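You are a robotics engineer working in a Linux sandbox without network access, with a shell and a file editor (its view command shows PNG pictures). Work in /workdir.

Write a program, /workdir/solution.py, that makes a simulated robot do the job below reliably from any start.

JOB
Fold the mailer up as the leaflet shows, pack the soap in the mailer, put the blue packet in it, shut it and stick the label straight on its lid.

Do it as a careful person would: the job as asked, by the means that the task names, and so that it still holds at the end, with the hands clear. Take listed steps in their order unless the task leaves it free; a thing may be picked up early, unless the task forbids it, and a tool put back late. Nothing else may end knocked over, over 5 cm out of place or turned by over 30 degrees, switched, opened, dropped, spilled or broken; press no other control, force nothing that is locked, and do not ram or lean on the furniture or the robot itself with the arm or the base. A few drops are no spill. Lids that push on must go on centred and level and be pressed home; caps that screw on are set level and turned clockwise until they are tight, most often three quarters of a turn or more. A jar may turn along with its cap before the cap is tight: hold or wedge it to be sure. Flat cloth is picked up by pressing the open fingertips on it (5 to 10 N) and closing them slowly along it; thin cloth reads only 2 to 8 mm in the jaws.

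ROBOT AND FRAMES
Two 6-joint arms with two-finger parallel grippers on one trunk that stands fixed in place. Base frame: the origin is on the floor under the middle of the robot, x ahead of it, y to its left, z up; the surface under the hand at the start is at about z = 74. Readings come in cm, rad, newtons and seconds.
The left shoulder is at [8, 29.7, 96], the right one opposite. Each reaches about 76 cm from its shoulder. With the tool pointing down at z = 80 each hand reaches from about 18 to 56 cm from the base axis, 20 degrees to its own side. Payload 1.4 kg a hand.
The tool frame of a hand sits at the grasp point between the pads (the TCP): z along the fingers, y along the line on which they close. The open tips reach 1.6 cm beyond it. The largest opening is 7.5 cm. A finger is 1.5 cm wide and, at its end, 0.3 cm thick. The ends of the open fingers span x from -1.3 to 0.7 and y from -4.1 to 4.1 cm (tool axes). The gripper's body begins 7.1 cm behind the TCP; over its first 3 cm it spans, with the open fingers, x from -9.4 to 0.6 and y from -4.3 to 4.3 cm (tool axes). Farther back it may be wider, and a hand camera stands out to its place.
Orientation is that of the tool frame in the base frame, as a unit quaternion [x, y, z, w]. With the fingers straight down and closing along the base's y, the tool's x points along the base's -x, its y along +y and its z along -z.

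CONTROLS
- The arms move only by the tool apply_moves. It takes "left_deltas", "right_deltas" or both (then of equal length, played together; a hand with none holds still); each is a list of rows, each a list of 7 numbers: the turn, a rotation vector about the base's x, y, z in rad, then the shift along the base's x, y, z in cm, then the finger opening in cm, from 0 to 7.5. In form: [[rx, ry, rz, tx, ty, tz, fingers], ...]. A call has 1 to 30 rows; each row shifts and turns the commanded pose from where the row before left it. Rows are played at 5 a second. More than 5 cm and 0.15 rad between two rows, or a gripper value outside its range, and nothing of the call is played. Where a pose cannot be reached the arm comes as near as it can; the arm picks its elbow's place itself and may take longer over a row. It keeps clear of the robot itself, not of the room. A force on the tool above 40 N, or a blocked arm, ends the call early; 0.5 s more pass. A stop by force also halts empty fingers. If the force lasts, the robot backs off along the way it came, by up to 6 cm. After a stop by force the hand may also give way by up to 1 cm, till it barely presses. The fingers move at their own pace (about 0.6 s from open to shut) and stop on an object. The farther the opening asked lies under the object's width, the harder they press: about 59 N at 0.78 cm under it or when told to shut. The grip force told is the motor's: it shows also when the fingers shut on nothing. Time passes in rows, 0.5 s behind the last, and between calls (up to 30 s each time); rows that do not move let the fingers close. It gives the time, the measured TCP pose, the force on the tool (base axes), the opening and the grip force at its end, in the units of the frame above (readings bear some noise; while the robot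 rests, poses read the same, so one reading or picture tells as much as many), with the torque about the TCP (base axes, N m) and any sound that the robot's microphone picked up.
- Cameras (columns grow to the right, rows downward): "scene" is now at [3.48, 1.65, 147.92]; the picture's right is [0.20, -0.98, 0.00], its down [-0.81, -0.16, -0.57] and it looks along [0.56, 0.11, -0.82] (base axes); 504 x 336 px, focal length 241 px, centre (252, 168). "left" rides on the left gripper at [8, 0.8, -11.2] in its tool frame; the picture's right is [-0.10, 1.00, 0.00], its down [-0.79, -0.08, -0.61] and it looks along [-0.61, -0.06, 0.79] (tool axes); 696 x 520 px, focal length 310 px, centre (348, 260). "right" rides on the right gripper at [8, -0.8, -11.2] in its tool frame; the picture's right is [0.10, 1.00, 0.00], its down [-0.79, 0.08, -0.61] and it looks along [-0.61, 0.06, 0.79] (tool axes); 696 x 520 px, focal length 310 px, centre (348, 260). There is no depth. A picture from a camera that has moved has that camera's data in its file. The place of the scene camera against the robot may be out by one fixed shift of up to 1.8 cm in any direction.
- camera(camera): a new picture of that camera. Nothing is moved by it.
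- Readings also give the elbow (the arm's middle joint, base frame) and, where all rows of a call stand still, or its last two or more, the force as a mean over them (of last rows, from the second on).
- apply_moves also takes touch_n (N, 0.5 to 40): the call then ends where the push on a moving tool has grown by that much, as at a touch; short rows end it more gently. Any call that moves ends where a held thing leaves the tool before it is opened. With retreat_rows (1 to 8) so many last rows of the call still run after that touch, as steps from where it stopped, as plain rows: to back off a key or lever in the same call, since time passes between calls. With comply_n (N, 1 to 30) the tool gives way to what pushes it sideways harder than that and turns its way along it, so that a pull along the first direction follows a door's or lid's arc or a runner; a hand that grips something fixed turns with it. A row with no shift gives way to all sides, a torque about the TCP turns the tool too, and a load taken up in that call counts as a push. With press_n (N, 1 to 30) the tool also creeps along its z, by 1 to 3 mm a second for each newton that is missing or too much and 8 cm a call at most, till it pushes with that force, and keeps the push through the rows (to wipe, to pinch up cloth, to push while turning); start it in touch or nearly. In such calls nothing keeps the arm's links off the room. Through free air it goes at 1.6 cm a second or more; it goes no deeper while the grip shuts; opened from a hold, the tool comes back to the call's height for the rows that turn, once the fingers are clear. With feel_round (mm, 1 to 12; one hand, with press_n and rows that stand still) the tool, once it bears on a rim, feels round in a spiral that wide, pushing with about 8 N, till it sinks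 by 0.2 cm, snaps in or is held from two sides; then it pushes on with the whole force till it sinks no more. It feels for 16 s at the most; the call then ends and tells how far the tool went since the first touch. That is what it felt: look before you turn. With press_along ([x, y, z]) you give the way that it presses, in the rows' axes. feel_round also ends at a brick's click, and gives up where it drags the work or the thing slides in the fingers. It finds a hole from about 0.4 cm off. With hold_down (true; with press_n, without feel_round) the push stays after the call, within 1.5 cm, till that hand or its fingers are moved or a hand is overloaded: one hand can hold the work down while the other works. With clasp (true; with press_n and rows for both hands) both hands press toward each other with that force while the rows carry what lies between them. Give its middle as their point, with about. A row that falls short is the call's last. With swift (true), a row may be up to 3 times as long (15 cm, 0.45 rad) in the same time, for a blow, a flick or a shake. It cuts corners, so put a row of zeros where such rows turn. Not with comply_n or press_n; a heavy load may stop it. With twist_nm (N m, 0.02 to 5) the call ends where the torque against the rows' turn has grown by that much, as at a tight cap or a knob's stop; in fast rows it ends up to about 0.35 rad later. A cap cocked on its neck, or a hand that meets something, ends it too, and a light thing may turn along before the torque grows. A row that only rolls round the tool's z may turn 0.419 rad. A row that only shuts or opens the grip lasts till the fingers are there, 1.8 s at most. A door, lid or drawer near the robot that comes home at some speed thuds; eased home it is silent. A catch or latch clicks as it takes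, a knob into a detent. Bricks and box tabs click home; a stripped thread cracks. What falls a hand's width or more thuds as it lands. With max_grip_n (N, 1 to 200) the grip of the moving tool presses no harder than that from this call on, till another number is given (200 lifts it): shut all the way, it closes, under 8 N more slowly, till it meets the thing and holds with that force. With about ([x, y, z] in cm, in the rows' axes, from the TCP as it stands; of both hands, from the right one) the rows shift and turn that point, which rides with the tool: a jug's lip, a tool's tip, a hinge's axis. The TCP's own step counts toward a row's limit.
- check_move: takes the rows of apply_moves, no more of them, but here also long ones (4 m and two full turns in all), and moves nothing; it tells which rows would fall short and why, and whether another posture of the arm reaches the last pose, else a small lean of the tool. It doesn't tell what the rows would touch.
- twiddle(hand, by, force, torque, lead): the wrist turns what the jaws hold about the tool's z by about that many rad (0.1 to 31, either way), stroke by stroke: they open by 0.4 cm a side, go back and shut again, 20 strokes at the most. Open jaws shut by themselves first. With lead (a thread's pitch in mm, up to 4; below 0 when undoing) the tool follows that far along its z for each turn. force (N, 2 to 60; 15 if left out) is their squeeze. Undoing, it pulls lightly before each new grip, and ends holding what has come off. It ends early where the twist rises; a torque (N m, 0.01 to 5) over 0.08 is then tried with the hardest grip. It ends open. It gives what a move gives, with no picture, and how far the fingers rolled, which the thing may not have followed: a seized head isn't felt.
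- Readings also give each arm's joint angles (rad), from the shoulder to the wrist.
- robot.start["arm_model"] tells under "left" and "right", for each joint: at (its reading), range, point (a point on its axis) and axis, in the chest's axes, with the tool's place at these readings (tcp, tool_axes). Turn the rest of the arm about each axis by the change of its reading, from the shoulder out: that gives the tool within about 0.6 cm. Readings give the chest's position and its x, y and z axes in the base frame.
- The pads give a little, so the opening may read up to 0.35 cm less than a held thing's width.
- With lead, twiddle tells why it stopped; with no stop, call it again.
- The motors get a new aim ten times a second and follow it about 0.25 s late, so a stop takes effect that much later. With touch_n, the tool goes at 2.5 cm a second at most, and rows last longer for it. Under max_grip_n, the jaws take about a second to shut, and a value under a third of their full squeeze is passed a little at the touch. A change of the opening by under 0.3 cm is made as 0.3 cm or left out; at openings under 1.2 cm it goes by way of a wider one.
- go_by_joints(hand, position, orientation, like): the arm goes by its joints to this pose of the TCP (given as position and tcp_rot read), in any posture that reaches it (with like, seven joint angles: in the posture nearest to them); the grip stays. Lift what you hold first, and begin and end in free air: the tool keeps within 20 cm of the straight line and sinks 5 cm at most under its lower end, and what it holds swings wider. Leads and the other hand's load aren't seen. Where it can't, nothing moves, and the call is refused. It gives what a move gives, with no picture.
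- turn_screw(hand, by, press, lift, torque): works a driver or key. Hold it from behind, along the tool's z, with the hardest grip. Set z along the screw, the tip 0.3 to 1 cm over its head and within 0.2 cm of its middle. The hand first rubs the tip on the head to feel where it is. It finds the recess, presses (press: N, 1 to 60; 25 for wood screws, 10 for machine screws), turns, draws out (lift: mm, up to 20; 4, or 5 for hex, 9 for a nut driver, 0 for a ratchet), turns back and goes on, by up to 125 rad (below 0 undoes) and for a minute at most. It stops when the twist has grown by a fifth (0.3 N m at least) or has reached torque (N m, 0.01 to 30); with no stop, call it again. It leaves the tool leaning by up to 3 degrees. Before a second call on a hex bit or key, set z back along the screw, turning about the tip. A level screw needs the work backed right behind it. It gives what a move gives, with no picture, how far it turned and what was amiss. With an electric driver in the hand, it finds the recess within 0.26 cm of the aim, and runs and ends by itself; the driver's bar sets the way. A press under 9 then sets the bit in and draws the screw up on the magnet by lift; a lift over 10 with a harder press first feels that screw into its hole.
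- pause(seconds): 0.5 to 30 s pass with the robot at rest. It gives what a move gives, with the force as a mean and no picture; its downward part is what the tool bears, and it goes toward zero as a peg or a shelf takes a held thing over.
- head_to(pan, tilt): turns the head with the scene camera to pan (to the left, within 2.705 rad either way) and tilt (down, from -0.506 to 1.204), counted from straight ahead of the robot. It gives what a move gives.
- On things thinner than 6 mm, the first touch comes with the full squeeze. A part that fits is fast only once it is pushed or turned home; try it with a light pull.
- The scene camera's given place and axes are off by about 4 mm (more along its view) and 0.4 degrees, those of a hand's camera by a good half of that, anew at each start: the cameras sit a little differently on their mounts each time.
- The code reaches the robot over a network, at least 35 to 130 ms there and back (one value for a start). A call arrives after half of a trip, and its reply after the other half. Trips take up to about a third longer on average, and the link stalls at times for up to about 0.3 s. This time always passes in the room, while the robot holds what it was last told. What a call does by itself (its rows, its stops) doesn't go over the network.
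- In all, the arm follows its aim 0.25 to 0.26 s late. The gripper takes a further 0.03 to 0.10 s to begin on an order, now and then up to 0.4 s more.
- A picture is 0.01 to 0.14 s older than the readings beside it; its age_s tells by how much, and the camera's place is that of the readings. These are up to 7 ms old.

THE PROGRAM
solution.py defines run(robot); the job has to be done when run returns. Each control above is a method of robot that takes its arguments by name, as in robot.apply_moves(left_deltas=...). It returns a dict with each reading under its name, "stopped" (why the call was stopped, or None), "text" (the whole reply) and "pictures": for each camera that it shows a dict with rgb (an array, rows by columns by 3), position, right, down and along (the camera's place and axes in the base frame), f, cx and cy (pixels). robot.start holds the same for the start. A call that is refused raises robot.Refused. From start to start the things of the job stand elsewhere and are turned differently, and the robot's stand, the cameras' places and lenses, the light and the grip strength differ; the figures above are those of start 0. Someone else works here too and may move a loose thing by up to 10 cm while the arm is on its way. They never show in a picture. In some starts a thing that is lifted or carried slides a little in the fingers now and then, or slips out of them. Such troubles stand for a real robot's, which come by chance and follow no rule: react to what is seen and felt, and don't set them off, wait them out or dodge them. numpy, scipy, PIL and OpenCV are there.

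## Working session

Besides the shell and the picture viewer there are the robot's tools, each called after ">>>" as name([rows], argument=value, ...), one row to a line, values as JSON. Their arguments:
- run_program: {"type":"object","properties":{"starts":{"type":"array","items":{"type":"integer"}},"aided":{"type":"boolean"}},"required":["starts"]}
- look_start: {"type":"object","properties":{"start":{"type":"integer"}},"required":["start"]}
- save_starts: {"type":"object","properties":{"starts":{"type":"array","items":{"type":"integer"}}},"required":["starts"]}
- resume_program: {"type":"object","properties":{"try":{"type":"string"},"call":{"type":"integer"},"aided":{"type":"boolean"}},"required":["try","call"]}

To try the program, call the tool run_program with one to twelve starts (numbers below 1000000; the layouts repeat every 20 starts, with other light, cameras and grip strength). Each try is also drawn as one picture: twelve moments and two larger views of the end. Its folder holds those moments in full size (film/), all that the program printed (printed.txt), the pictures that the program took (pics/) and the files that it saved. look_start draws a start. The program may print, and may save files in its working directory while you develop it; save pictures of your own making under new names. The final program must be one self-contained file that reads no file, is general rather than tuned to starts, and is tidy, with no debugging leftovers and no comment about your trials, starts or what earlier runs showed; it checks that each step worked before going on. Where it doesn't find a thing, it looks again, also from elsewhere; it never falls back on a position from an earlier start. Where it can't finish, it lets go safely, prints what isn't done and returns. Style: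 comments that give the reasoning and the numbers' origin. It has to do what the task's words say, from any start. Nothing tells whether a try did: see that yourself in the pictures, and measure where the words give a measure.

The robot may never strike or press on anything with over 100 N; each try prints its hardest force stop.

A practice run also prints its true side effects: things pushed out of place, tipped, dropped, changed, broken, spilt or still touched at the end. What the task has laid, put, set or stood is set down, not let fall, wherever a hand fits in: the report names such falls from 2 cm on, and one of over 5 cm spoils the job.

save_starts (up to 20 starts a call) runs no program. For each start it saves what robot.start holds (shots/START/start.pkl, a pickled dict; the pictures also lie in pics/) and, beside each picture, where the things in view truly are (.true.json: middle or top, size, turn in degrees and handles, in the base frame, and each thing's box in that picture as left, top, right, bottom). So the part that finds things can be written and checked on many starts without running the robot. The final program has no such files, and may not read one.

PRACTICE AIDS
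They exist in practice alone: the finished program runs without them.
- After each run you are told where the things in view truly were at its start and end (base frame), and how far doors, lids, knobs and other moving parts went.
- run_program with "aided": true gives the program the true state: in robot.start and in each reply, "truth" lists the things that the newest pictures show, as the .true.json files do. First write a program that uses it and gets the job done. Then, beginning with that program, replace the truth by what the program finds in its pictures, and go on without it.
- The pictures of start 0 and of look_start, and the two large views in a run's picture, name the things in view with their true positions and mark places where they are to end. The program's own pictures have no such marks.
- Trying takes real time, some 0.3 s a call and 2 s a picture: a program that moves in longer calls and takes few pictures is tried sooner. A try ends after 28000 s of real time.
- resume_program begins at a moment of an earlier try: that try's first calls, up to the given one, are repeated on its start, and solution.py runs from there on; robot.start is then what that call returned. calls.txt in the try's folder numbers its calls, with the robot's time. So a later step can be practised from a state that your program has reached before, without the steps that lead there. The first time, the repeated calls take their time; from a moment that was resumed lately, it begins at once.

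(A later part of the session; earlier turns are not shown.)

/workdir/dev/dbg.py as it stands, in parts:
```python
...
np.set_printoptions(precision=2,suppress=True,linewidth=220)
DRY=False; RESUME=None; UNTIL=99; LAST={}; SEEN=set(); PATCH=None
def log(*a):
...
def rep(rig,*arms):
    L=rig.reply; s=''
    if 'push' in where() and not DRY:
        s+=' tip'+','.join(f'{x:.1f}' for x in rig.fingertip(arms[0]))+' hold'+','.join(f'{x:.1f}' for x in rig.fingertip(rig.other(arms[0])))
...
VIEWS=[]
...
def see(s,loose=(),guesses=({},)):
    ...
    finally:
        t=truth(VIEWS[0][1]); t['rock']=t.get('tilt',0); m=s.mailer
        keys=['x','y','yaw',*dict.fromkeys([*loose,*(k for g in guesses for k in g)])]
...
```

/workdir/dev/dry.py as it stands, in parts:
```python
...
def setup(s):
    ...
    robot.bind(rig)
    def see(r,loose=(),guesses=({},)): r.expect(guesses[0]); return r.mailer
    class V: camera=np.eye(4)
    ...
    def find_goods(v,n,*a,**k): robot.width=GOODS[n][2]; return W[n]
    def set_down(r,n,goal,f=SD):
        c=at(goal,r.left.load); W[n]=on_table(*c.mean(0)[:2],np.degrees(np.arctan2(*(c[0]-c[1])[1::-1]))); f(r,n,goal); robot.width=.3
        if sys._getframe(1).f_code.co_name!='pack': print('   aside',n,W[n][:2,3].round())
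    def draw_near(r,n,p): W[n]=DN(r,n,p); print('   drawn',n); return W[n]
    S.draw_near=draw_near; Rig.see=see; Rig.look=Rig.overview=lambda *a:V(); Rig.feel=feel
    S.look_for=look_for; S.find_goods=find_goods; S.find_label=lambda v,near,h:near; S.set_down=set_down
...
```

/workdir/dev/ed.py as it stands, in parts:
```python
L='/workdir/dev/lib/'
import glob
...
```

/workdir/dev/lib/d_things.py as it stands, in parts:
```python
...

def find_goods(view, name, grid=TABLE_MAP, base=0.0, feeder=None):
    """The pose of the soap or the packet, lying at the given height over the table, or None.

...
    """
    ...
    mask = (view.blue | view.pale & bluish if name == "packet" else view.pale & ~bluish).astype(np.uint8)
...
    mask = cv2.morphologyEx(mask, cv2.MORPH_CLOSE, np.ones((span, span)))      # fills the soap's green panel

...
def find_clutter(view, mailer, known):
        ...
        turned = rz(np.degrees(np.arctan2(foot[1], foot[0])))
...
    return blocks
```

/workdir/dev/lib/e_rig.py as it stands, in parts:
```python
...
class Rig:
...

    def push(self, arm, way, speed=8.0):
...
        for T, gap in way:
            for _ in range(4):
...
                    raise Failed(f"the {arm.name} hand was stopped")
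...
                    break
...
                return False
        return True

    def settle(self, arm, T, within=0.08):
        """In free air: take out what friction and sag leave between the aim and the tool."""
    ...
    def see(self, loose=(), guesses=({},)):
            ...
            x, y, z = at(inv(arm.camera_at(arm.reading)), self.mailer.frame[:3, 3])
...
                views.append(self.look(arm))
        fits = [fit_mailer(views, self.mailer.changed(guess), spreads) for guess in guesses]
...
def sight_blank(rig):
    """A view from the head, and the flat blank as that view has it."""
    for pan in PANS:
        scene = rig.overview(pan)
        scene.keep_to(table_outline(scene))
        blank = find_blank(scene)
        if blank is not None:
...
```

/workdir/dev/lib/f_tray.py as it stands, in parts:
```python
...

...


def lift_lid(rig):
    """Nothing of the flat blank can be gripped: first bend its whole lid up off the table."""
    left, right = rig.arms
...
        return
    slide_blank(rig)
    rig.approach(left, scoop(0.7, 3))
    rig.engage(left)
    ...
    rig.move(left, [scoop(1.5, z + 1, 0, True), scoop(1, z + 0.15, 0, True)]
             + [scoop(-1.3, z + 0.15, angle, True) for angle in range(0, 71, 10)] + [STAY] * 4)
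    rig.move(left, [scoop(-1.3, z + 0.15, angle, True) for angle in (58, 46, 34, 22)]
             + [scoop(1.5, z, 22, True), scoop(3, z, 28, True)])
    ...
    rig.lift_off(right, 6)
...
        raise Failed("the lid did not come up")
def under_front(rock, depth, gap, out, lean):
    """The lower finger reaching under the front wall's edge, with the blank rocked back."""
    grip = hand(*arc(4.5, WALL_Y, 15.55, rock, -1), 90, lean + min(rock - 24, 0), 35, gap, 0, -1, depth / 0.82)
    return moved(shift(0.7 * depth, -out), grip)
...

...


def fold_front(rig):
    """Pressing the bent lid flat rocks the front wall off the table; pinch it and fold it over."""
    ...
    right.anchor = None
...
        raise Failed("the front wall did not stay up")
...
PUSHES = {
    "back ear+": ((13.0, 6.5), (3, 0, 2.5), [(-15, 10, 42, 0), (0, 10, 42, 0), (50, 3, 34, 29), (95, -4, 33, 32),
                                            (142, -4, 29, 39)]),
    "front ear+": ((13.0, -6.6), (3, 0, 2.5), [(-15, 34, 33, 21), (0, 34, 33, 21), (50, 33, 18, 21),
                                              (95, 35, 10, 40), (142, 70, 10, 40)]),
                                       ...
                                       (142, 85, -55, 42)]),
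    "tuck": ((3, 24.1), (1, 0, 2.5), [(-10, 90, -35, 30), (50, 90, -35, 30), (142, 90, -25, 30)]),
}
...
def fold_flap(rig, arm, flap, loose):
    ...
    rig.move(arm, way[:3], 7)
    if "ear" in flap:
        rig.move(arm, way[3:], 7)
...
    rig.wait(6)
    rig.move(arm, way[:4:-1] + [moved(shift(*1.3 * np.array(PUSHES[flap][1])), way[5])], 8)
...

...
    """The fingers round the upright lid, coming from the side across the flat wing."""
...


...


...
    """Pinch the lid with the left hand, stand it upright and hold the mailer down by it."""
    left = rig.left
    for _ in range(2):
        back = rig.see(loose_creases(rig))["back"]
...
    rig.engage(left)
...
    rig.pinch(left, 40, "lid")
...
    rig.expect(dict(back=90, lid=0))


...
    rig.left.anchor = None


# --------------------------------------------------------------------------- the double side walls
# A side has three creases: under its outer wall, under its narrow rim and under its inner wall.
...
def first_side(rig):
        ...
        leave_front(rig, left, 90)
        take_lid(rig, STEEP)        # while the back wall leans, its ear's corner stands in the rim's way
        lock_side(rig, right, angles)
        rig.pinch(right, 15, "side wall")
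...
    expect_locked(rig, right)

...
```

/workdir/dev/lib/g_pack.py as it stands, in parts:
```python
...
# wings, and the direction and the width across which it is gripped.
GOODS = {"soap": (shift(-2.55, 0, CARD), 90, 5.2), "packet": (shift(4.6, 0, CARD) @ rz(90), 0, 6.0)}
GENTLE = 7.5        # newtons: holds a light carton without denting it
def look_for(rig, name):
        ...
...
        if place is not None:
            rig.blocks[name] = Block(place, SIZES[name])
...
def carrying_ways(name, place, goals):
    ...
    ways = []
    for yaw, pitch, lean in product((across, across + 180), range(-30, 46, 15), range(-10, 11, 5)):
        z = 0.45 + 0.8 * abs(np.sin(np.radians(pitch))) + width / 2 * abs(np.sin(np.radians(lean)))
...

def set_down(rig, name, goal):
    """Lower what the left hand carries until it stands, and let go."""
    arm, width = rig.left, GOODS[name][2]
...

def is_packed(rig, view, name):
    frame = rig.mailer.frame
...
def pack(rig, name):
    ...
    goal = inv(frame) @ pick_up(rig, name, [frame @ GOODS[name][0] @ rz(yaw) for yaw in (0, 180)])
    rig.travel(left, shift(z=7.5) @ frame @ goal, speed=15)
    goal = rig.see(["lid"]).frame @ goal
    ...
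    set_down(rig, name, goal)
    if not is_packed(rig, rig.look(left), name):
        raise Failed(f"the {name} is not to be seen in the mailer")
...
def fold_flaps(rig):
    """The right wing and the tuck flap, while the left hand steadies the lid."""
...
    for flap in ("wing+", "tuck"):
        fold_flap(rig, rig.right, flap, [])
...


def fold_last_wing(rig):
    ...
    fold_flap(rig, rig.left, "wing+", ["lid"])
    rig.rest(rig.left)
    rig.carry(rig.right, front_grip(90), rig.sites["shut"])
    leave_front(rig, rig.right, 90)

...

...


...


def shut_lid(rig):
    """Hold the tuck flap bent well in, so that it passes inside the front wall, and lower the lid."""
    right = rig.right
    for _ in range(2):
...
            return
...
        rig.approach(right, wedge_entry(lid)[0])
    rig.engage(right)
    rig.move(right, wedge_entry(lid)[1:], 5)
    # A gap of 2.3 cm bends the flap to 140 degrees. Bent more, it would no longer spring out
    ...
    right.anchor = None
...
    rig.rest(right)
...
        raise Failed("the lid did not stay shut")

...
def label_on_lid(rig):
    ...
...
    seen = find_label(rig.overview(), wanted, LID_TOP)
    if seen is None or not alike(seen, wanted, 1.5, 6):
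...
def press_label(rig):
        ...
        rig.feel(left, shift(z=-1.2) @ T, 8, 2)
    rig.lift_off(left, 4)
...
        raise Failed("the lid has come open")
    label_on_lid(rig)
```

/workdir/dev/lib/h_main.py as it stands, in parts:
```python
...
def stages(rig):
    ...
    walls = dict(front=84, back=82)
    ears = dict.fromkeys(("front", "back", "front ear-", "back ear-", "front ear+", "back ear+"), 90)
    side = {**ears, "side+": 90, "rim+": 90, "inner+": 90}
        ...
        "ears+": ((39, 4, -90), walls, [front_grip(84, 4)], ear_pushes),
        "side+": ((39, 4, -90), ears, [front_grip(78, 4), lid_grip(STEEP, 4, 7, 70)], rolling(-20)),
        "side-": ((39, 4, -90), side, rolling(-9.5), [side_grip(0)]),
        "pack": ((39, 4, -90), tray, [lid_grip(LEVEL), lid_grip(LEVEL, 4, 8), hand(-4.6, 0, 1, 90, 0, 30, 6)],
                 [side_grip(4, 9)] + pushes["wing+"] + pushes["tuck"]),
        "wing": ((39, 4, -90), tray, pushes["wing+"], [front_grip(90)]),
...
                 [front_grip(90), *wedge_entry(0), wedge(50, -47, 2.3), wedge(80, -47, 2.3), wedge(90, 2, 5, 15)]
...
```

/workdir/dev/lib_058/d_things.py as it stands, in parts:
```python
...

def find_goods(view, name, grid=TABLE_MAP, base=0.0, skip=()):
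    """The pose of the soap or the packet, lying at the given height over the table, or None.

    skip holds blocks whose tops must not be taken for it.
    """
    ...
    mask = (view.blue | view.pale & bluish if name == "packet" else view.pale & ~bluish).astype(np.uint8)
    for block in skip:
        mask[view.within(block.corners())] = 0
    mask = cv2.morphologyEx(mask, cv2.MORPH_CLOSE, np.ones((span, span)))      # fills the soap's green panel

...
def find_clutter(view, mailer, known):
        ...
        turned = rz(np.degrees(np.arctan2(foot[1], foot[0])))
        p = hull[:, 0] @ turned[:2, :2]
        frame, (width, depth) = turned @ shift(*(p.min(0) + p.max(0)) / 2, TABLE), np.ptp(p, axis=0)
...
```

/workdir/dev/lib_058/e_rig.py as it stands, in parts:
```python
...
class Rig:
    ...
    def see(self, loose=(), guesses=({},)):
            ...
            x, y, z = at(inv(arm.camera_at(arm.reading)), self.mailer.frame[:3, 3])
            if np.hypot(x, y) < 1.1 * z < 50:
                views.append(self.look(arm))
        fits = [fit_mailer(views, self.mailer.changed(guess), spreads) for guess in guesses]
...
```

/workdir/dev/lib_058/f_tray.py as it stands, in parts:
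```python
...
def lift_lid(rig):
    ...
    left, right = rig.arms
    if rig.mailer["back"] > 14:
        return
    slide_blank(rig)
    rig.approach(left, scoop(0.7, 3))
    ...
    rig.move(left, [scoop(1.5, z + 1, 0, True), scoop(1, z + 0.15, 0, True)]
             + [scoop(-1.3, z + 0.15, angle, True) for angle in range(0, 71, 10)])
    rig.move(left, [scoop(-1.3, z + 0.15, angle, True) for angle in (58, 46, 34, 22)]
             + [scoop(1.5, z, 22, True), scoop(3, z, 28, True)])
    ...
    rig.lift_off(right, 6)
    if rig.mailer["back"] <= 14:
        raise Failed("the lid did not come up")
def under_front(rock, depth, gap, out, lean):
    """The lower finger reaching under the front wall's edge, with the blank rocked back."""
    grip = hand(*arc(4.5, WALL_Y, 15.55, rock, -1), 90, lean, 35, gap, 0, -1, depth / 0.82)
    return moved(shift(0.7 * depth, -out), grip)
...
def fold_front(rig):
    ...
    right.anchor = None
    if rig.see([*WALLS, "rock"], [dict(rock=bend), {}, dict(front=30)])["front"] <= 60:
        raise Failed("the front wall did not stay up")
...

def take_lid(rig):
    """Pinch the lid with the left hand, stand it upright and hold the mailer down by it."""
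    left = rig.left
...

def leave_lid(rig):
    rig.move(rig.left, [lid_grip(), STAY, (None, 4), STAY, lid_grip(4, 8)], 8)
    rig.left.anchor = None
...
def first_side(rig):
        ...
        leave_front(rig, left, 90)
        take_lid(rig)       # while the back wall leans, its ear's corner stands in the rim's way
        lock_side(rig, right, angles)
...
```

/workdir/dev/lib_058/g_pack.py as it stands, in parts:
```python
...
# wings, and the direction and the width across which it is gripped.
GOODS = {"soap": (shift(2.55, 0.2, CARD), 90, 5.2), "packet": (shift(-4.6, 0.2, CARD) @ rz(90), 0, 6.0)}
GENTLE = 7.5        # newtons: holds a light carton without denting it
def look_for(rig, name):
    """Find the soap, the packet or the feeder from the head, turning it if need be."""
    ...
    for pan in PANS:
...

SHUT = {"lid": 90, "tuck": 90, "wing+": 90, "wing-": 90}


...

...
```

```bash
cd /workdir && cat > /tmp/e.py <<'EOF'
import sys; sys.path.insert(0,'/workdir/dev')
from ed import *
between('e_','    def push(self','    def settle','''    def push(self, arm, way, speed=8.0):
        """Follow the waypoints against a load, aiming ahead by what the soft wrist gives sideways."""
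        for T, gap in way:
            for _ in range(4):
                give = at(inv(arm.here) @ arm.aim, FINGERTIP)[:2]
                if self.go(arm, T @ shift(*np.clip(give, -4, 4)), gap, speed):      # 4 cm are about 18 N
                    raise Failed(f"the {arm.name} hand was stopped")
                short = np.linalg.norm(at(arm.here, FINGERTIP) - at(T, FINGERTIP))
                if short < 0.6:
                    break
            if short > 1.5:
                return False
        return True

''')
sub('e_','''            if np.hypot(x, y) < 1.1 * z < 50:
''','''            # A hand that presses hard bends its camera off the place that is read.
            if np.hypot(x, y) < 1.1 * z < 50 and np.linalg.norm(arm.force) < 15:
''')
sub('f_','''    if "ear" in flap:
        rig.move(arm, way[3:], 7)
    else:                       # the longer creases are stiff enough to hold the wrist back
        rig.push(arm, placed(arm.anchor, arm, way[3:]))
''','''    if "ear" in flap:
        rig.move(arm, way[3:], 7)
    elif not rig.push(arm, placed(arm.anchor, arm, way[3:])):       # a long crease holds the wrist back
        raise Failed(f"the {flap.strip('+')} does not give")
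''')
between('f_','def lid_grip','# --------------------------------------------------------------------------- the double','''def lid_grip(pitch, gap=0, out=0, back=90):
    """The fingers round the upright lid, coming from the side across the flat wing."""
    return moved(shift(y=WALL_Y) @ rx(back - 90), hand(6.3 + out, 0, 9.3 + 0.5 * out, 90, 0, pitch, gap))


STEEP, LEVEL = 55, 72       # pitches of that grip: steep, it holds better but pinches the tuck flap too


def take_lid(rig, pitch):
    """Pinch the lid with the left hand, stand it upright and hold the mailer down by it."""
    left = rig.left
    for _ in range(2):
        back = rig.see(loose_creases(rig))["back"]
        rig.approach(left, lid_grip(pitch, 4, 7, back))
    rig.engage(left)
    rig.move(left, [lid_grip(pitch, 4, 0, back)], 8)
    rig.pinch(left, 40, "lid")
    rig.move(left, [lid_grip(pitch), moved(shift(z=-0.5), lid_grip(pitch))], 4)
    rig.expect(dict(back=90, lid=0))


def leave_lid(rig, pitch):
    rig.move(rig.left, [lid_grip(pitch), STAY, (None, 4), STAY, lid_grip(pitch, 4, 8)], 8)
    rig.left.anchor = None


''')
sub('f_','take_lid(rig)       # while','take_lid(rig, STEEP)        # while')
sub('f_','        leave_lid(rig)\n','        leave_lid(rig, STEEP)\n')
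sub('g_','    take_lid(rig)\n','    take_lid(rig, LEVEL)\n')
sub('g_','    leave_lid(rig)\n','    leave_lid(rig, LEVEL)\n')
sub('h_','lid_grip(4, 7, 70)','lid_grip(STEEP, 4, 7, 70)')
sub('h_','[lid_grip(), lid_grip(4, 8), hand(-2.55, 0, 1, 90, 0, 15, 6)]','[lid_grip(LEVEL), lid_grip(LEVEL, 4, 8), hand(-4.6, 0, 1, 90, 0, 30, 6)]')
# lifting
sub('f_','''    if rig.mailer["back"] > 14:
        return
''','''    if rig.mailer["back"] > BENT:
        return
''')
sub('f_','''for angle in range(0, 71, 10)])
''','''for angle in range(0, 71, 10)] + [STAY] * 4)
''')
sub('f_','if rig.mailer["back"] <= 14:','if rig.mailer["back"] <= BENT:')
sub('f_','def lift_lid(rig):','''BENT = 19       # a lid bent up this far can rock the front edge high enough for a finger to pass under


def lift_lid(rig):''')
sub('f_','90, lean, 35, gap, 0, -1, depth / 0.82)','90, lean + min(rock - 24, 0), 35, gap, 0, -1, depth / 0.82)')
sub('f_','''    left, right = rig.arms
    if rig.mailer["front"] > 60:
        return
''','''    left, right = rig.arms
    if see_walls(rig)["front"] > 60:
        return
''')
sub('f_','''    if rig.see([*WALLS, "rock"], [dict(rock=bend), {}, dict(front=30)])["front"] <= 60:''','''    if see_walls(rig)["front"] <= 60:''')
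sub('f_','def fold_front(rig):','''def see_walls(rig):
    """Look at the blank, which lies on its floor or has rocked back onto its bent lid."""
    return rig.see([*WALLS, "rock"], [dict(front=front, rock=rock) for front in (rig.mailer["front"], 30)
                                      for rock in (0, rig.mailer["back"])])


def fold_front(rig):''')
sub('f_','''    left, right = rig.arms
    rig.approach(left, BESIDE_LID[0])
''','''    left, right = rig.arms
    if see_walls(rig)["back"] > 72:
        return
    rig.approach(left, BESIDE_LID[0])
''')
# goods
sub('g_','"soap": (shift(2.55, 0.2, CARD), 90, 5.2), "packet": (shift(-4.6, 0.2, CARD) @ rz(90), 0, 6.0)','"soap": (shift(-2.55, 0, CARD), 90, 5.2), "packet": (shift(4.6, 0, CARD) @ rz(90), 0, 6.0)')
between('g_','    skip = [block for other','        if place is not None','''    for pan in PANS:
        view = rig.overview(pan)
        place = find_feeder(view) if name == "feeder" else find_goods(view, name, feeder=rig.blocks["feeder"])
''')
sub('d_things','base=0.0, skip=()):','base=0.0, feeder=None):')
sub('d_things','    skip holds blocks whose tops must not be taken for it.','    Given the feeder, the white label on it is not taken for the soap.')
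sub('d_things','''    for block in skip:
        mask[view.within(block.corners())] = 0
''','''    if feeder is not None:
        mask[view.within(feeder.corners())] = 0
''')
between('d_things','        p = hull[:, 0] @ turned','    return blocks','''        p = TABLE_MAP.xy[parts == part] @ turned[:2, :2]
        near, depth = p[:, 1].min(), np.ptp(p[:, 1])
        lean, height = 0, 6                                     # folded washing and the like
        if pale[parts == part].mean() > 0.5 and np.ptp(p[:, 0]) > 20:
            lean, height, p = 18, 30, p[p[:, 1] < near + 2.5]   # the leaflet, no wider than its foot
        frame = turned @ shift((p[:, 0].min() + p[:, 0].max()) / 2, near, TABLE) @ rx(-lean) @ shift(y=depth / 2)
        blocks.append(Block(frame, (np.ptp(p[:, 0]), depth, height)))
''')
# shutting
sub('g_','''SHUT = {"lid": 90, "tuck": 90, "wing+": 90, "wing-": 90}

''','''WATCHING = hand(14, -1, 23, 90, 0, 40)


def is_shut(rig):
    """A lid that has not caught springs back to 55 degrees, which shows only from the side."""
    rig.approach(rig.left, WATCHING)
    return rig.see(["lid"], [dict(lid=angle) for angle in (rig.mailer["lid"], 90, 55, 25)])["lid"] > 78

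''')
sub('g_','''    right = rig.right
    for _ in range(2):
        lid = rig.see(["lid", "tuck"])["lid"]
        rig.approach(right, wedge_entry(lid)[0])
    rig.engage(right)
''','''    right = rig.right
    for _ in range(2):
        if is_shut(rig):
            return
        lid = rig.mailer["lid"]
        rig.approach(right, wedge_entry(lid)[0])
    rig.engage(right)
''')
sub('g_','''    rig.expect(SHUT)
    rig.rest(right)
    if rig.see(["lid"], [{}, dict(lid=55), dict(lid=25)])["lid"] < 78:      # if not, it springs back to 55
''','''    rig.expect(dict(lid=90))
    rig.rest(right)
    if not is_shut(rig):
''')
between('g_','    wanted = rig.see(["lid"], [SHUT','    seen = find_label(rig.overview(), wanted','''    rig.rest(rig.left)
    wanted = rig.see().frame @ ON_LID
''')
sub('g_','''    left = rig.left
    rig.rest(left)
    label = label_on_lid''','''    left = rig.left
    shut_lid(rig)
    label = label_on_lid''')
sub('g_','''    rig.lift_off(left, 4)
    rig.rest(left)
    label_on_lid(rig)''','''    rig.lift_off(left, 4)
    if not is_shut(rig):
        raise Failed("the lid has come open")
    label_on_lid(rig)''')
sub('h_','"shut": ((39, 4, -90), tray, [],','"shut": ((39, 4, -90), tray, [WATCHING],')
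EOF
python3 /tmp/e.py && dev/mk.sh && cat > dev/t5.py <<'EOF'
import sys; sys.path.insert(0,'/workdir/dev')
from dry import *
rig=setup(11); L,R=rig.arms
tray=dict.fromkeys(("front", "back", "front ear-", "back ear-", "front ear+", "back ear+",'side+','side-','rim+','rim-','inner+','inner-'), 90)
rig.mailer=Mailer(39,4,-90).changed(tray); F=rig.mailer.frame
print('watch',near(rig,L,*placed(F,L,[WATCHING])[0]))
for th in (36,54,72,90,108,126,144):
    rig.expect(dict(tuck=th))
    print(th,[ (lean,round(R.slack(F@pushing('tuck',dict(back=90,tuck=th),(3,24.1),(90,lean,30))[0]),2)) for lean in (-45,-35,-20,-10,0,10,20)])
rig.expect(dict(tuck=0))
for name in GOODS:
    _,across,width=GOODS[name]
    for pitch in (15,22,30,37,45):
        for lean in (0,5,10):
            z = 0.45 + 0.8 * abs(np.sin(np.radians(pitch))) + width / 2 * abs(np.sin(np.radians(lean)))
            T=F@shift(*GOODS[name][0][:3,3])@hand(0,0,z,-90,lean,pitch)[0]
            print(name,pitch,lean,near(rig,L,T,width+.6,3,('floor','table')),'| over',near(rig,L,shift(z=7.5)@T,width+.6,1))
EOF
python3 dev/t5.py | sed 's/np.float64//g; s/floor:[^ ]* //; s/table:[^ ]* //'
```

```text
watch slack 0.39 lid:9.3@1,0 tuck:9.5@-1,0 wing-:11.2@1,0
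36 [(-45, (0.98)), (-35, (1.06)), (-20, (0.98)), (-10, (0.75)), (0, (0.5)), (10, (0.2)), (20, (-0.26))]
54 [(-45, (0.92)), (-35, (1.08)), (-20, (1.02)), (-10, (0.79)), (0, (0.55)), (10, (0.28)), (20, (-0.11))]
72 [(-45, (0.88)), (-35, (1.04)), (-20, (1.07)), (-10, (0.84)), (0, (0.61)), (10, (0.35)), (20, (0.03))]
90 [(-45, (0.85)), (-35, (1.0)), (-20, (1.11)), (-10, (0.89)), (0, (0.66)), (10, (0.41)), (20, (0.1))]
108 [(-45, (0.83)), (-35, (0.98)), (-20, (1.15)), (-10, (0.93)), (0, (0.7)), (10, (0.45)), (20, (0.15))]
126 [(-45, (0.83)), (-35, (0.97)), (-20, (1.14)), (-10, (0.96)), (0, (0.73)), (10, (0.47)), (20, (0.17))]
144 [(-45, (0.84)), (-35, (0.98)), (-20, (1.13)), (-10, (0.98)), (0, (0.74)), (10, (0.48)), (20, (0.17))]
soap 15 0 slack 1.06 tuck:-2.7@-30,32 lid:-0.2@-7,7 back:0.5@-0,5 front:0.5@-0,5 | over slack 0.82 tuck:-0.2@-7,7
soap 15 5 slack 1.14 tuck:-1.7@-30,32 front:0.1@-0,5 lid:0.4@-0,7 | over slack 0.93 tuck:0.4@-0,7
soap 15 10 slack 1.08 front:-0.3@-1,5 tuck:-0.0@-30,32 lid:1.1@-0,7 | over slack 1.03 tuck:1.1@-0,7
soap 22 0 slack 1.10 tuck:-2.4@-30,32 lid:-0.2@-7,7 back:0.5@-0,5 front:0.5@-0,5 | over slack 0.92 lid:-0.2@-0,7
soap 22 5 slack 1.09 tuck:-1.5@-30,32 front:0.1@-0,5 lid:0.4@-0,7 | over slack 1.03 tuck:0.4@-0,7
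soap 22 10 slack 0.99 front:-0.2@-1,5 tuck:0.1@-30,32 lid:1.1@-0,7 | over slack 1.09 tuck:1.1@-0,7
soap 30 0 slack 1.07 tuck:-2.4@-30,32 lid:-0.2@-7,7 front:0.5@-0,5 back:0.5@-0,5 | over slack 1.03 lid:-0.2@-0,7
soap 30 5 slack 0.99 tuck:-1.6@-30,32 front:0.1@-0,6 lid:0.4@-0,7 | over slack 1.08 tuck:0.4@-0,7
soap 30 10 slack 0.90 front:-0.2@-1,5 tuck:-0.1@-30,32 lid:1.0@-0,7 | over slack 0.99 tuck:1.0@-0,7
soap 37 0 slack 1.00 tuck:-2.3@-30,32 lid:-0.2@-7,7 back:0.4@-0,6 front:0.4@-0,6 wing-:0.4@-1,10 | over slack 1.00 lid:-0.2@-0,7
soap 37 5 slack 0.92 tuck:-1.7@-30,32 front:-0.0@-0,6 lid:0.4@-0,7 back:0.9@-0,5 | over slack 1.01 lid:0.4@-0,7
soap 37 10 slack 0.84 front:-0.4@-0,6 tuck:-0.3@-30,32 lid:0.9@-0,7 | over slack 0.92 tuck:0.9@-0,7
soap 45 0 slack 0.86 tuck:-0.9@-30,32 lid:-0.2@-7,7 wing-:0.1@-0,7 back:0.2@-0,6 front:0.2@-0,6 | over slack 0.86 lid:-0.2@-2,7
soap 45 5 slack 0.86 tuck:-0.5@-30,32 front:-0.2@-0,6 lid:0.3@-0,7 inner-:0.5@-0,7 rim-:0.5@-0,7 | over slack 0.90 lid:0.3@-0,7
soap 45 10 slack 0.78 front:-0.5@-0,6 inner-:0.4@-0,7 rim-:0.4@-0,7 tuck:0.4@-30,32 | over slack 0.85 lid:0.8@-0,7
packet 15 0 slack 0.97 tuck:-1.3@-30,32 lid:-0.6@-5,7 wing+:-0.6@-7,7 back:0.1@-0,5 front:0.1@-0,5 | over slack 0.74 tuck:-0.6@-4,7
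packet 15 5 slack 1.08 front:-0.3@-0,5 tuck:-0.2@-30,32 lid:0.0@-0,7 wing+:0.2@-5,7 | over slack 0.85 tuck:0.0@-0,7
packet 15 10 slack 1.19 front:-0.6@-1,5 inner+:0.5@-4,5 rim+:0.5@-4,5 lid:0.7@-0,7 | over slack 0.95 tuck:0.7@-0,7
packet 22 0 slack 1.11 tuck:-2.2@-30,32 lid:-0.6@-7,7 wing+:-0.6@-7,7 back:0.1@-0,5 front:0.1@-0,5 | over slack 0.88 lid:-0.6@-0,7
packet 22 5 slack 1.23 tuck:-0.9@-30,32 front:-0.3@-0,5 lid:0.0@-0,7 wing+:0.2@-7,7 | over slack 0.99 tuck:0.0@-0,7
packet 22 10 slack 1.22 front:-0.6@-1,5 lid:0.7@-0,7 tuck:0.8@-30,32 | over slack 1.09 tuck:0.7@-0,7
packet 30 0 slack 1.17 tuck:-2.1@-30,32 lid:-0.6@-7,7 front:0.1@-0,5 back:0.1@-0,5 wing+:0.4@-7,7 | over slack 1.04 lid:-0.6@-0,7
packet 30 5 slack 1.18 tuck:-0.9@-30,32 front:-0.2@-1,5 lid:-0.0@-0,7 back:0.6@-0,5 | over slack 1.14 tuck:-0.0@-0,7
packet 30 10 slack 1.10 front:-0.6@-1,5 lid:0.6@-0,7 tuck:0.7@-30,32 | over slack 1.18 tuck:0.6@-0,7
packet 37 0 slack 1.06 tuck:-2.3@-30,32 lid:-0.6@-7,7 rim-:-0.4@9,14 side-:-0.3@9,14 back:0.0@-0,6 | over slack 1.06 lid:-0.6@-0,7
packet 37 5 slack 1.09 tuck:-1.2@-30,32 front:-0.3@-0,6 rim-:-0.2@9,14 side-:-0.1@9,14 lid:-0.0@-0,7 | over slack 1.12 lid:-0.0@-0,7
packet 37 10 slack 1.00 front:-0.6@-1,5 rim-:-0.0@9,14 side-:0.0@9,14 inner-:0.4@9,14 tuck:0.5@-30,32 | over slack 1.08 tuck:0.5@-0,7
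packet 45 0 slack 0.94 tuck:-2.9@-30,32 lid:-0.6@-7,7 side-:-0.5@9,14 rim-:-0.4@9,14 back:-0.2@-0,6 | over slack 0.94 lid:-0.6@-2,7
packet 45 5 slack 0.99 tuck:-1.6@-30,32 front:-0.6@-0,6 side-:-0.5@9,14 rim-:-0.4@9,14 lid:-0.1@-0,7 | over slack 0.99 lid:-0.1@-0,7
packet 45 10 slack 0.92 front:-0.9@-0,6 side-:-0.5@9,14 rim-:-0.4@9,14 tuck:0.0@-30,32 inner-:0.1@9,14 | over slack 0.98 tuck:0.4@-0,7
```

```bash
cd /workdir && cat > /tmp/e.py <<'EOF'
import sys; sys.path.insert(0,'/workdir/dev')
from ed import *
sub('g_','shift(-2.55, 0, CARD)','shift(-2.55, 0.2, CARD)'); sub('g_','shift(4.6, 0, CARD)','shift(4.6, 0.2, CARD)')
sub('g_','range(-30, 46, 15), range(-10, 11, 5)','(-30, -15, 0, 15, 22, 30, 38, 45), range(-10, 11, 5)')
between('g_','def set_down','def is_packed','''def set_down(rig, name, goal, height):
    """Lower what the left hand carries from this height, and let go if it gets down. Returns whether it did."""
    arm, width = rig.left, GOODS[name][2]
    rig.settle(arm, shift(z=height) @ goal, 0.15)
    if abs(arm.gap - width) > 0.7:
        arm.load = NO_LOAD
        raise Failed(f"the {name} slipped out of the fingers")
    rig.feel(arm, shift(z=-0.5) @ goal, 4, 2.5)
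    down = arm.here[2, 3] < goal[2, 3] + 1.2        # it may have slid that far in the fingers
    if down:
        rig.follow({arm: [(None, width + 0.6)] * 2})
        arm.load = NO_LOAD
    rig.go(arm, shift(z=height) @ goal)
    return down


''')
between('g_','    rig.travel(left, shift(z=7.5) @ frame @ goal','    if not is_packed(rig, rig.look','''    over = shift(0, -1.5, 8) @ goal         # a little toward the front, so as not to brush the lid
    rig.travel(left, frame @ over, speed=15)
    for _ in range(3):
        frame = rig.see(["lid"]).frame
        rig.travel(left, frame @ over, speed=15)
        down = set_down(rig, name, frame @ goal, 5.8)
        rig.go(left, frame @ over)
        if down:
            break
    else:
        raise Failed(f"the {name} does not go in")
''')
sub('h_','''        set_down(rig, name, goal)
''','''        if not set_down(rig, name, goal, 3.5):
            raise Failed(f"something is in the way of the {name}")
''')
sub('f_','''(50, 90, -35, 30), (142, 90, -25, 30)]),''','''(36, 90, -35, 30), (80, 90, -12, 30),
                                      (142, 90, -30, 30)]),''')
sub('/workdir/dev/dry.py','def set_down(r,n,goal,f=SD):','def set_down(r,n,goal,h,f=SD):')
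sub('/workdir/dev/dry.py','f(r,n,goal); robot.width=.3','f(r,n,goal,h); robot.width=.3')
sub('/workdir/dev/dry.py',"W[n][:2,3].round())\n","W[n][:2,3].round())\n        return True\n")
sub('/workdir/dev/dry.py',"    def see(r,loose=(),guesses=({},)): r.expect(guesses[0]); return r.mailer","    def see(r,loose=(),guesses=({},)): r.expect(guesses[int('rock' in guesses[0] and r.mailer['front']>60)]); return r.mailer")
sub('/workdir/dev/dbg.py',"if 'push' in where() and not DRY:","if 'push' in where() and not DRY and TIPS:")
sub('/workdir/dev/dbg.py',"DRY=False;","TIPS=False; DRY=False;")
EOF
python3 /tmp/e.py && dev/mk.sh && dev/dry 11 17 7; dev/rs 58:24:10 58:29:10 58:31:10 TIPS=True TRIES=2
```

```text
LAYOUT 11 3s lift=34,5,-60 walls=32,7,-95 ears-=39,4,-90 ears+=39,4,-90 side+=39,4,-86 side-=39,4,-90 pack=39,4,-90 wing=39,4,-90 shut=41,-4,-90
   aside soap [29. 37.]
   aside packet [50. 38.]
   end 730 cpu 31s
LAYOUT 17 7s lift=28,13,-48 walls=28,13,-83 ears-=38,16,-90 ears+=44,22,-102 side+=35,20,-66 side-=39,6,-90 pack=39,6,-86 wing=37,10,-90 shut=38,10,-90
   aside soap [46. 52.]
   aside packet [24. 47.]
   !! left trunk -0.3 raise_side:22 move
   end 707 cpu 21s
LAYOUT 7 1s lift=34,5,-60 walls=34,3,-99 ears-=39,4,-90 ears+=39,12,-86 side+=38,2,-90 side-=39,4,-90 pack=39,4,-90 wing=39,4,-90 shut=40,6,-90
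   drawn packet
   end 670 cpu 17s
058_start24 329
058_start29 416
058_start31 395
```

>>> resume_program(try="058_start31", call=395, aided=true)

```text
start 31: the program ran to its end; ended at 1058 s after 195 calls; force stops 0; side effects: blue packet was let fall 2 cm into its place; picture: runs/059_start31/film.png
truly, at the start (base frame, cm): mailer middle [41.8, -10.1, 74.1], turned -33.0 degrees; soap middle [51.7, 29.8, 74.9], turned 121.0 degrees; mailer inside top [42.0, -9.8, 74.3], turned -33.0 degrees; blue packet middle [29.4, 7.4, 74.8], turned 67.0 degrees; label middle [36.6, -40.2, 81.5], turned -60.0 degrees; mailer left inner wall middle [26.8, -0.3, 74.1], turned to -0.0 degrees (shut 90.0, open 0.0); mailer left wall top middle [29.2, -1.9, 74.1], turned to -0.0 degrees (shut 90.0, open 0.0); mailer left back ear middle [36.6, 2.5, 74.1], turned to 0.0 degrees (shut 90.0, open 0.0); mailer left outer wall middle [31.7, -3.5, 74.1], turned to -0.0 degrees (shut 90.0, open 0.0); mailer left lid wing middle [41.8, 8.4, 74.1], turned to 0.0 degrees (shut 90.0, open 0.0); mailer left front ear middle [28.2, -10.3, 74.1], turned to -0.0 degrees (shut 90.0, open 0.0); mailer front wall middle [37.5, -16.6, 74.1], turned to 0.0 degrees (shut 90.0, open 0.0); mailer back wall middle [46.1, -3.6, 74.1], turned to -0.0 degrees (shut 90.0, open 0.0); mailer lid middle [50.3, 2.8, 74.1], turned to -0.0 degrees (shut 90.0, open 0.0); mailer right front ear middle [46.9, -22.7, 74.1], turned to -0.0 degrees (shut 90.0, open 0.0); label feeder middle [40.6, -37.9, 77.7], turned -60.0 degrees
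truly, at the end (base frame, cm): label middle [42.1, -6.1, 79.4], turned -93.0 degrees; folded red t-shirt middle [41.9, 55.5, 77.1], turned -89.0 degrees; folded red t-shirt middle [42.2, 55.9, 75.0], turned -91.0 degrees; label feeder middle [40.6, -37.9, 77.7], turned -60.0 degrees; bottle cap middle [38.7, -80.5, 75.1], turned 90.0 degrees
truly, parts that move: mailer left inner wall turns from 90 (shut) to 0 (open) degrees: -0 at the start, -0 to 110.2 on the way, 97.3 at the end; mailer left wall top turns from 90 (shut) to 0 (open) degrees: -0 at the start, -0 to 99.4 on the way, 81.9 at the end; mailer left back ear turns from 90 (shut) to 0 (open) degrees: 0 at the start, -1.1 to 137.3 on the way, 89.4 at the end; mailer left outer wall turns from 90 (shut) to 0 (open) degrees: -0 at the start, -0 to 90.5 on the way, 89.5 at the end; mailer left lid wing turns from 90 (shut) to 0 (open) degrees: 0 at the start, 0 to 140.1 on the way, 88.8 at the end; mailer left front ear turns from 90 (shut) to 0 (open) degrees: -0 at the start, -12.6 to 143.1 on the way, 89.4 at the end; mailer front wall turns from 90 (shut) to 0 (open) degrees: 0 at the start, 0 to 142.4 on the way, 89.3 at the end; mailer back wall turns from 90 (shut) to 0 (open) degrees: -0 at the start, -0 to 120.2 on the way, 91.2 at the end
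```

```bash
cd /workdir && dev/lg 31 10-14 150 59 | grep -v "wing[+-]=[0-9]* *\(soap.*\)\?$" | tail -n +10 | head -100
```

```text
753 fold_flap:11 push tip10.6,1.5,10.3 hold6.3,5.0,9.3 piv0.1,5.1,15.4 R e-0.1,-0.7,-0.1 |
   SEE fold_flap:16 424s,425l,426r x=40.0(-0.2) y=3.2(-0.2) yaw=-94(+1.0) wing+=84(-0) mis=0.002 1s |
   SEE fold_flap:6 428s,429l,430r x=40.3(+0.0) y=3.2(-0.2) yaw=-94(+1.4) mis=0.005 0s |
774 fold_flap:11 push tip3.1,5.4,19.8 hold6.3,5.1,9.3 piv-0.1,5.1,15.4 R e0.5,-0.2,0.5 | tuck=5
775 fold_flap:11 push tip3.1,5.2,19.8 hold6.3,5.1,9.3 piv-0.1,5.1,15.4 R e0.7,-0.2,0.8 |
777 fold_flap:11 push tip3.1,4.1,19.6 hold6.3,5.1,9.3 piv-0.0,4.8,15.4 R e1.3,-0.1,1.4 | tuck=15
777 fold_flap:11 push tip3.0,3.7,19.5 hold6.3,5.1,9.3 piv-0.0,4.8,15.4 R e1.6,-0.0,1.8 F5,0,3 | tuck=20
778 fold_flap:11 push tip3.0,3.5,19.4 hold6.3,5.1,9.3 piv-0.0,4.8,15.4 R e1.8,0.1,2.0 F3,0,5 |
779 fold_flap:11 push tip3.0,2.0,18.4 hold6.3,5.1,9.3 piv-0.0,4.8,15.4 R e1.9,0.3,1.8 | tuck=42
780 fold_flap:11 push tip3.0,2.1,18.4 hold6.3,5.1,9.3 piv-0.0,4.8,15.4 R e1.8,0.5,1.8 F1,-0,6 |
781 fold_flap:11 push tip3.0,1.5,17.7 hold6.3,5.1,9.3 piv-0.0,4.8,15.4 R e2.0,0.7,1.8 F1,0,5 | tuck=56
782 fold_flap:11 push tip3.0,1.4,17.4 hold6.3,5.1,9.3 piv0.1,4.8,15.4 R e1.8,0.9,1.6 F2,2,6 | tuck=63
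783 fold_flap:11 push tip3.1,1.1,16.3 hold6.3,5.1,9.3 piv0.1,4.8,15.4 R e1.7,1.0,1.6 F2,1,5 | tuck=82
784 fold_flap:11 push tip3.1,1.2,14.9 hold6.3,5.1,9.3 piv0.1,4.8,15.4 R e1.5,1.2,1.6 F2,1,5 | tuck=108
785 fold_flap:11 push tip3.2,1.7,13.8 hold6.3,5.1,9.3 piv0.1,4.9,15.4 R e1.2,1.1,1.7 F0,1,6 | tuck=128
786 fold_flap:11 push tip3.5,2.1,12.4 hold6.3,5.1,9.3 piv0.0,5.0,15.4 R e0.7,0.7,1.3 F-0,1,5 | tuck=145
786 fold_flap:11 push tip3.6,2.0,12.3 hold6.3,5.1,9.3 piv0.0,5.0,15.4 R e0.2,0.4,0.7 |
787 fold_flap:11 push tip3.5,2.0,12.5 hold6.3,5.2,9.3 piv0.0,5.2,15.4 R | tuck=142
788 fold_flap:11 push tip3.5,2.2,12.6 hold6.3,5.2,9.3 piv-0.1,5.4,15.4 R e-0.5,-0.2,-0.0 | x=40.5 soap=40.2,0.7,75.2,86,0
795 fold_flap:13 wait | tuck=140
798 fold_flap:14 move R | tuck=82
   SEE fold_flap:16 450s,451l,452r x=40.5(+0.0) y=3.3(-0.1) yaw=-94(+0.9) tuck=84(+2) mis=0.015 1s |
STEP 11 folding the left wing call 453 t=802 real=228
   SEE take_front:2 454s,455l,456r x=40.5(+0.0) y=3.3(-0.1) yaw=-94(+0.8) mis=0.013 0s |
805 take_front:6 travel R | fe+=89
   SEE take_front:2 458s,459l,460r x=40.3(-0.1) y=3.7(+0.3) yaw=-95(-0.0) mis=0.002 0s |
812 take_front:9 pinch R g0.27 | x=40.1
813 hold_front:4 move R g0.27 |
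822 hold_front:5 carry R g0.27 | x=39.6 yaw=-91 soap=39.6,1.2,75.3,91,0 packet=39.3,7.9,75.2,-178,0
823 hold_front:6 move R e0.2,0.0,0.4 F-1,-2,6 g0.27 |
   SEE fold_flap:6 470s,471l,472r x=39.3(-0.3) y=4.2(+0.3) yaw=-91(+0.2) lid=-2(-2) mis=0.001 0s |
832 fold_flap:11 push tip12.2,5.1,10.5 hold4.9,-4.9,2.9 L | wing-=3 lid=2
833 fold_flap:11 push tip12.0,4.3,10.6 hold4.9,-4.9,2.9 L e0.4,0.4,0.2 | wing-=8 lid=5
834 fold_flap:11 push tip11.7,3.1,10.5 hold4.9,-4.9,2.9 L e0.7,0.7,0.2 F5,1,1 | wing-=21 back=92 lid=8
838 fold_flap:11 push tip9.1,1.3,10.4 hold4.9,-4.9,2.9 L e0.2,0.6,-0.1 | wing-=80 lid=3
839 fold_flap:11 push tip7.8,1.2,10.4 hold4.9,-4.9,2.9 piv0.2,5.1,15.4 L e-0.1,0.6,-0.3 | wing-=101 lid=0
841 fold_flap:11 push tip5.3,2.7,10.4 hold4.9,-4.9,2.9 piv0.2,5.9,15.4 L | wing-=140 lid=-2 back=90
   SEE fold_flap:16 485s,486l,487r x=39.2(-0.3) y=4.2(+0.3) yaw=-90(+0.2) lid=-3(-2) wing-=84(+2) mis=0.004 1s |
860 fold_last_wing:4 carry R g0.27 | x=41.1 y=-4.1 soap=41.1,-7,75.3,91,0 packet=40.7,-0.1,75.2,-177,0
STEP 12 shutting the lid call 491 t=863 real=411
   SEE is_shut:3 494s,495l,496r x=40.9(-0.2) y=-4.0(+0.1) yaw=-90(+0.3) lid=-2(-1) mis=0.006 1s |
878 is_shut:2 approach L e-0.1,0.4,-0.0 |
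   SEE is_shut:3 499s,500l x=40.8(-0.3) y=-4.1(-0.0) yaw=-90(-0.4) lid=-2(-1) mis=0.005 1s |
882 shut_lid:9 move R | tuck=103 lid=5
884 shut_lid:12 move R e-0.4,0.1,0.6 | tuck=133
896 shut_lid:16 move R e0.8,0.3,0.4 F-0,-0,4 | tuck=97 lid=82
897 shut_lid:20 move R e0.8,0.3,0.4 | tuck=93 lid=87
898 shut_lid:20 move R e0.7,0.3,0.4 | tuck=90 lid=90
900 shut_lid:20 move R e0.7,0.3,0.6 F-0,-0,9 |
901 shut_lid:20 move R e0.7,0.2,0.8 F-2,-2,15 |
902 shut_lid:20 move R e0.7,0.1,1.2 F-2,-1,21 |
908 shut_lid:21 wait | tuck=88
910 shut_lid:22 move R e0.1,-0.4,-0.0 |
915 shut_lid:25 rest R | feeder=40.6,-37.9,77.7,-60,0
   SEE is_shut:3 515s,516l x=41.4(-0.3) y=-3.9(+0.0) yaw=-91(-0.2) lid=84(-8) mis=0.012 1s |
DONE x=41.7 y=-4.1 yaw=-90.8 back=90 be-=89 front=89 fe+=89 fe-=89 inner+=99 inner-=97 lid=90 rim+=80 rim-=82 side+=90 side-=90 tuck=88 wing+=88 wing-
STEP 13 laying the label on the lid call 516 t=916 real=504
   FIND feeder  519s 0.88 [ 40.5 -37.3 -54. ] |
   SEE peel_label:6 520s x=41.5(-0.2) y=-3.8(+0.1) yaw=-90(-0.2) mis=0.011 0s |
   FIND label  522r 0.72 [ 36.2 -40.2 -59. ] |
928 peel_label:18 travel R e-0.0,-0.4,0.1 |
   FIND label  524r 0.74 [ 36.1 -40.3 -59. ] |
932 peel_label:27 move R | label=36.8,-40.1,82.1,-60,0
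934 peel_label:28 move R e0.2,0.3,0.7 F-0,0,4 | label=37.1,-39.9,82.6,-63,1
938 peel_label:29 move R | label=36,-41,87.5,-61,62
945 lay_label:5 travel R | label=42.6,-5.7,84.2,-92,43
   FIND label  531l 0.73 [-0.   0.3  0. ] |
   SEE lay_label:7 532s,533l,534r x=41.7 y=-4.0 yaw=-91 mis=0.029 0s |
966 lay_label:16 move R | label=42.4,-6.1,80.4,-93,3
977 lay_label:21 move R e0.0,-0.4,0.1 | label=42.1,-6.1,79.9,-93,7
981 lay_label:22 move R | label=42.1,-6.1,79.4,-93,3
988 lay_label:25 rest R e-0.1,-0.4,0.1 |
DONE x=41.7 y=-4.1 yaw=-90.8 back=90 be-=89 front=89 fe+=89 fe-=89 inner+=99 inner-=97 lid=90 rim+=80 rim-=82 side+=90 side-=90 tuck=88 wing+=88 wing-
STEP 14 pressing the label down call 549 t=989 real=671
   SEE is_shut:3 551s,552l x=41.5 y=-3.7 yaw=-90 lid=84 mis=0.012 1s |
   SEE label_on_lid:3 555s x=41.5 y=-3.8 yaw=-90 mis=0.011 0s |
   FIND label  556s 0.76 [ 41.9  -6.2 -93.2] |
1036 press_label:11 feel L F2,-0,4 |
1045 press_label:12 lift_off L e0.0,-0.0,-0.4 |
   SEE is_shut:3 585s,586l x=41.4 y=-3.8 yaw=-90 lid=83 mis=0.012 1s |
   SEE label_on_lid:3 589s x=41.5 y=-3.8 yaw=-90 mis=0.011 0s |
   FIND label  590s 0.76 [ 41.9  -6.2 -93. ] |
DONE x=41.7 y=-4.1 yaw=-90.8 back=90 be-=89 front=89 fe+=89 fe-=89 inner+=99 inner-=97 lid=90 rim+=80 rim-=82 side+=90 side-=90 tuck=88 wing+=88 wing-
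END 1057.4 real 771
```

View /workdir/runs/059_start31/film.png

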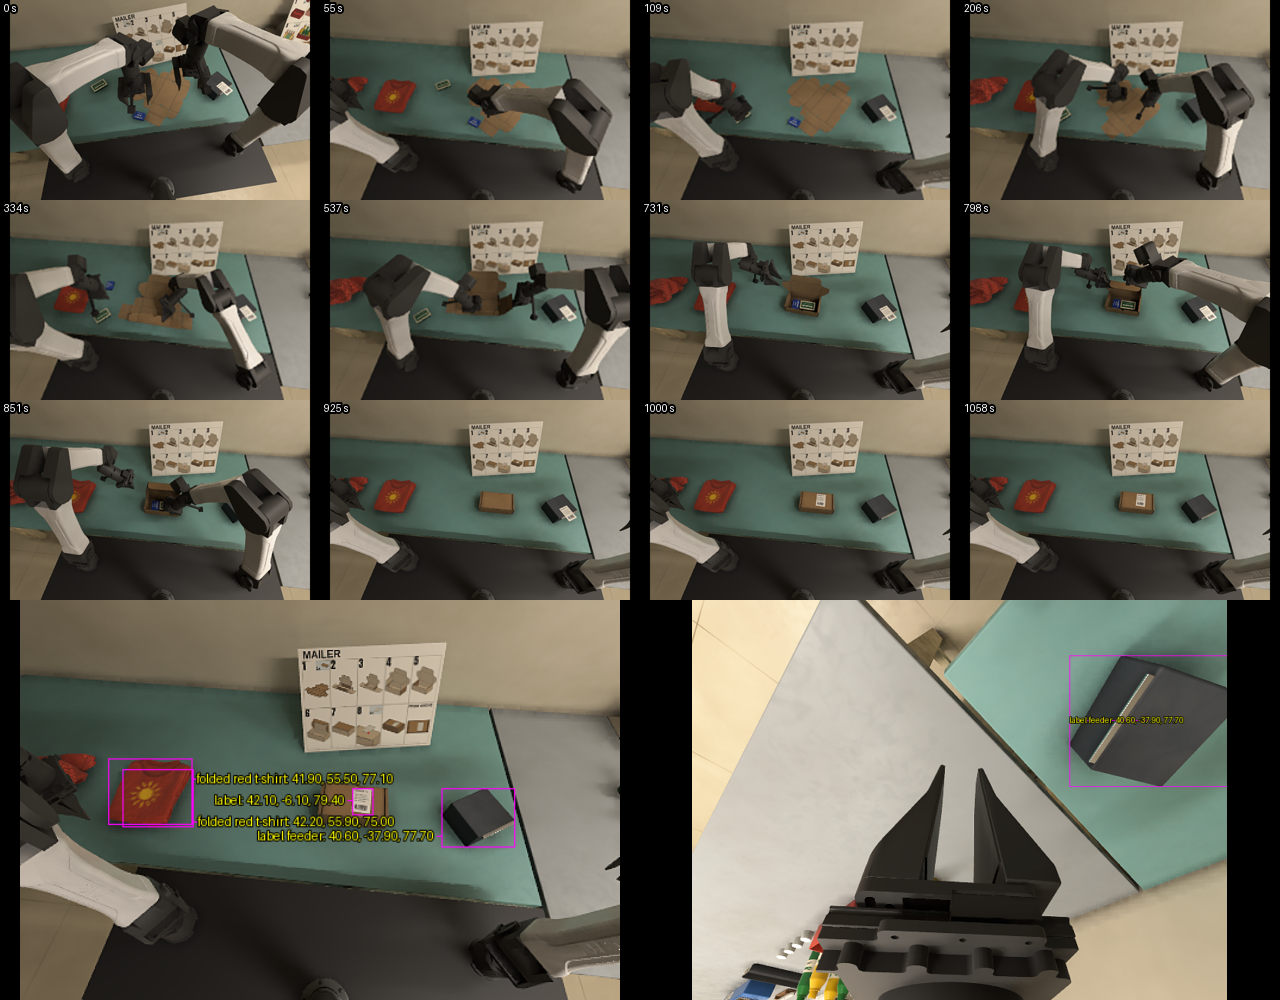

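```bash
cd /workdir && cat > /tmp/e.py <<'EOF'
import sys; sys.path.insert(0,'/workdir/dev')
from ed import *
sub('g_','["lid"] > 78','["lid"] > 73')
sub('/workdir/dev/dbg.py',"        t=truth(VIEWS[0][1]); t['rock']","        pickle.dump(([v[2] for v in VIEWS],list(loose),list(guesses),s.mailer.state,where()),open('sees.pkl','ab'))\n        t=truth(VIEWS[0][1]); t['rock']")
EOF
python3 /tmp/e.py && dev/mk.sh; cat dev/sm
```

```text
#!/bin/bash
# sm [run]: troubles of each start of a run
cd /workdir; r=${1:-$(ls runs | tail -1 | cut -c1-3)}
for d in runs/$(printf %03d $((10#$r)))_*; do echo "== $d"; grep -E '^ *!!|^END|^GAVE|^UNTIL|^Trouble|^Not done' $d/log.txt | uniq | cut -c1-${2:-200}; done
```

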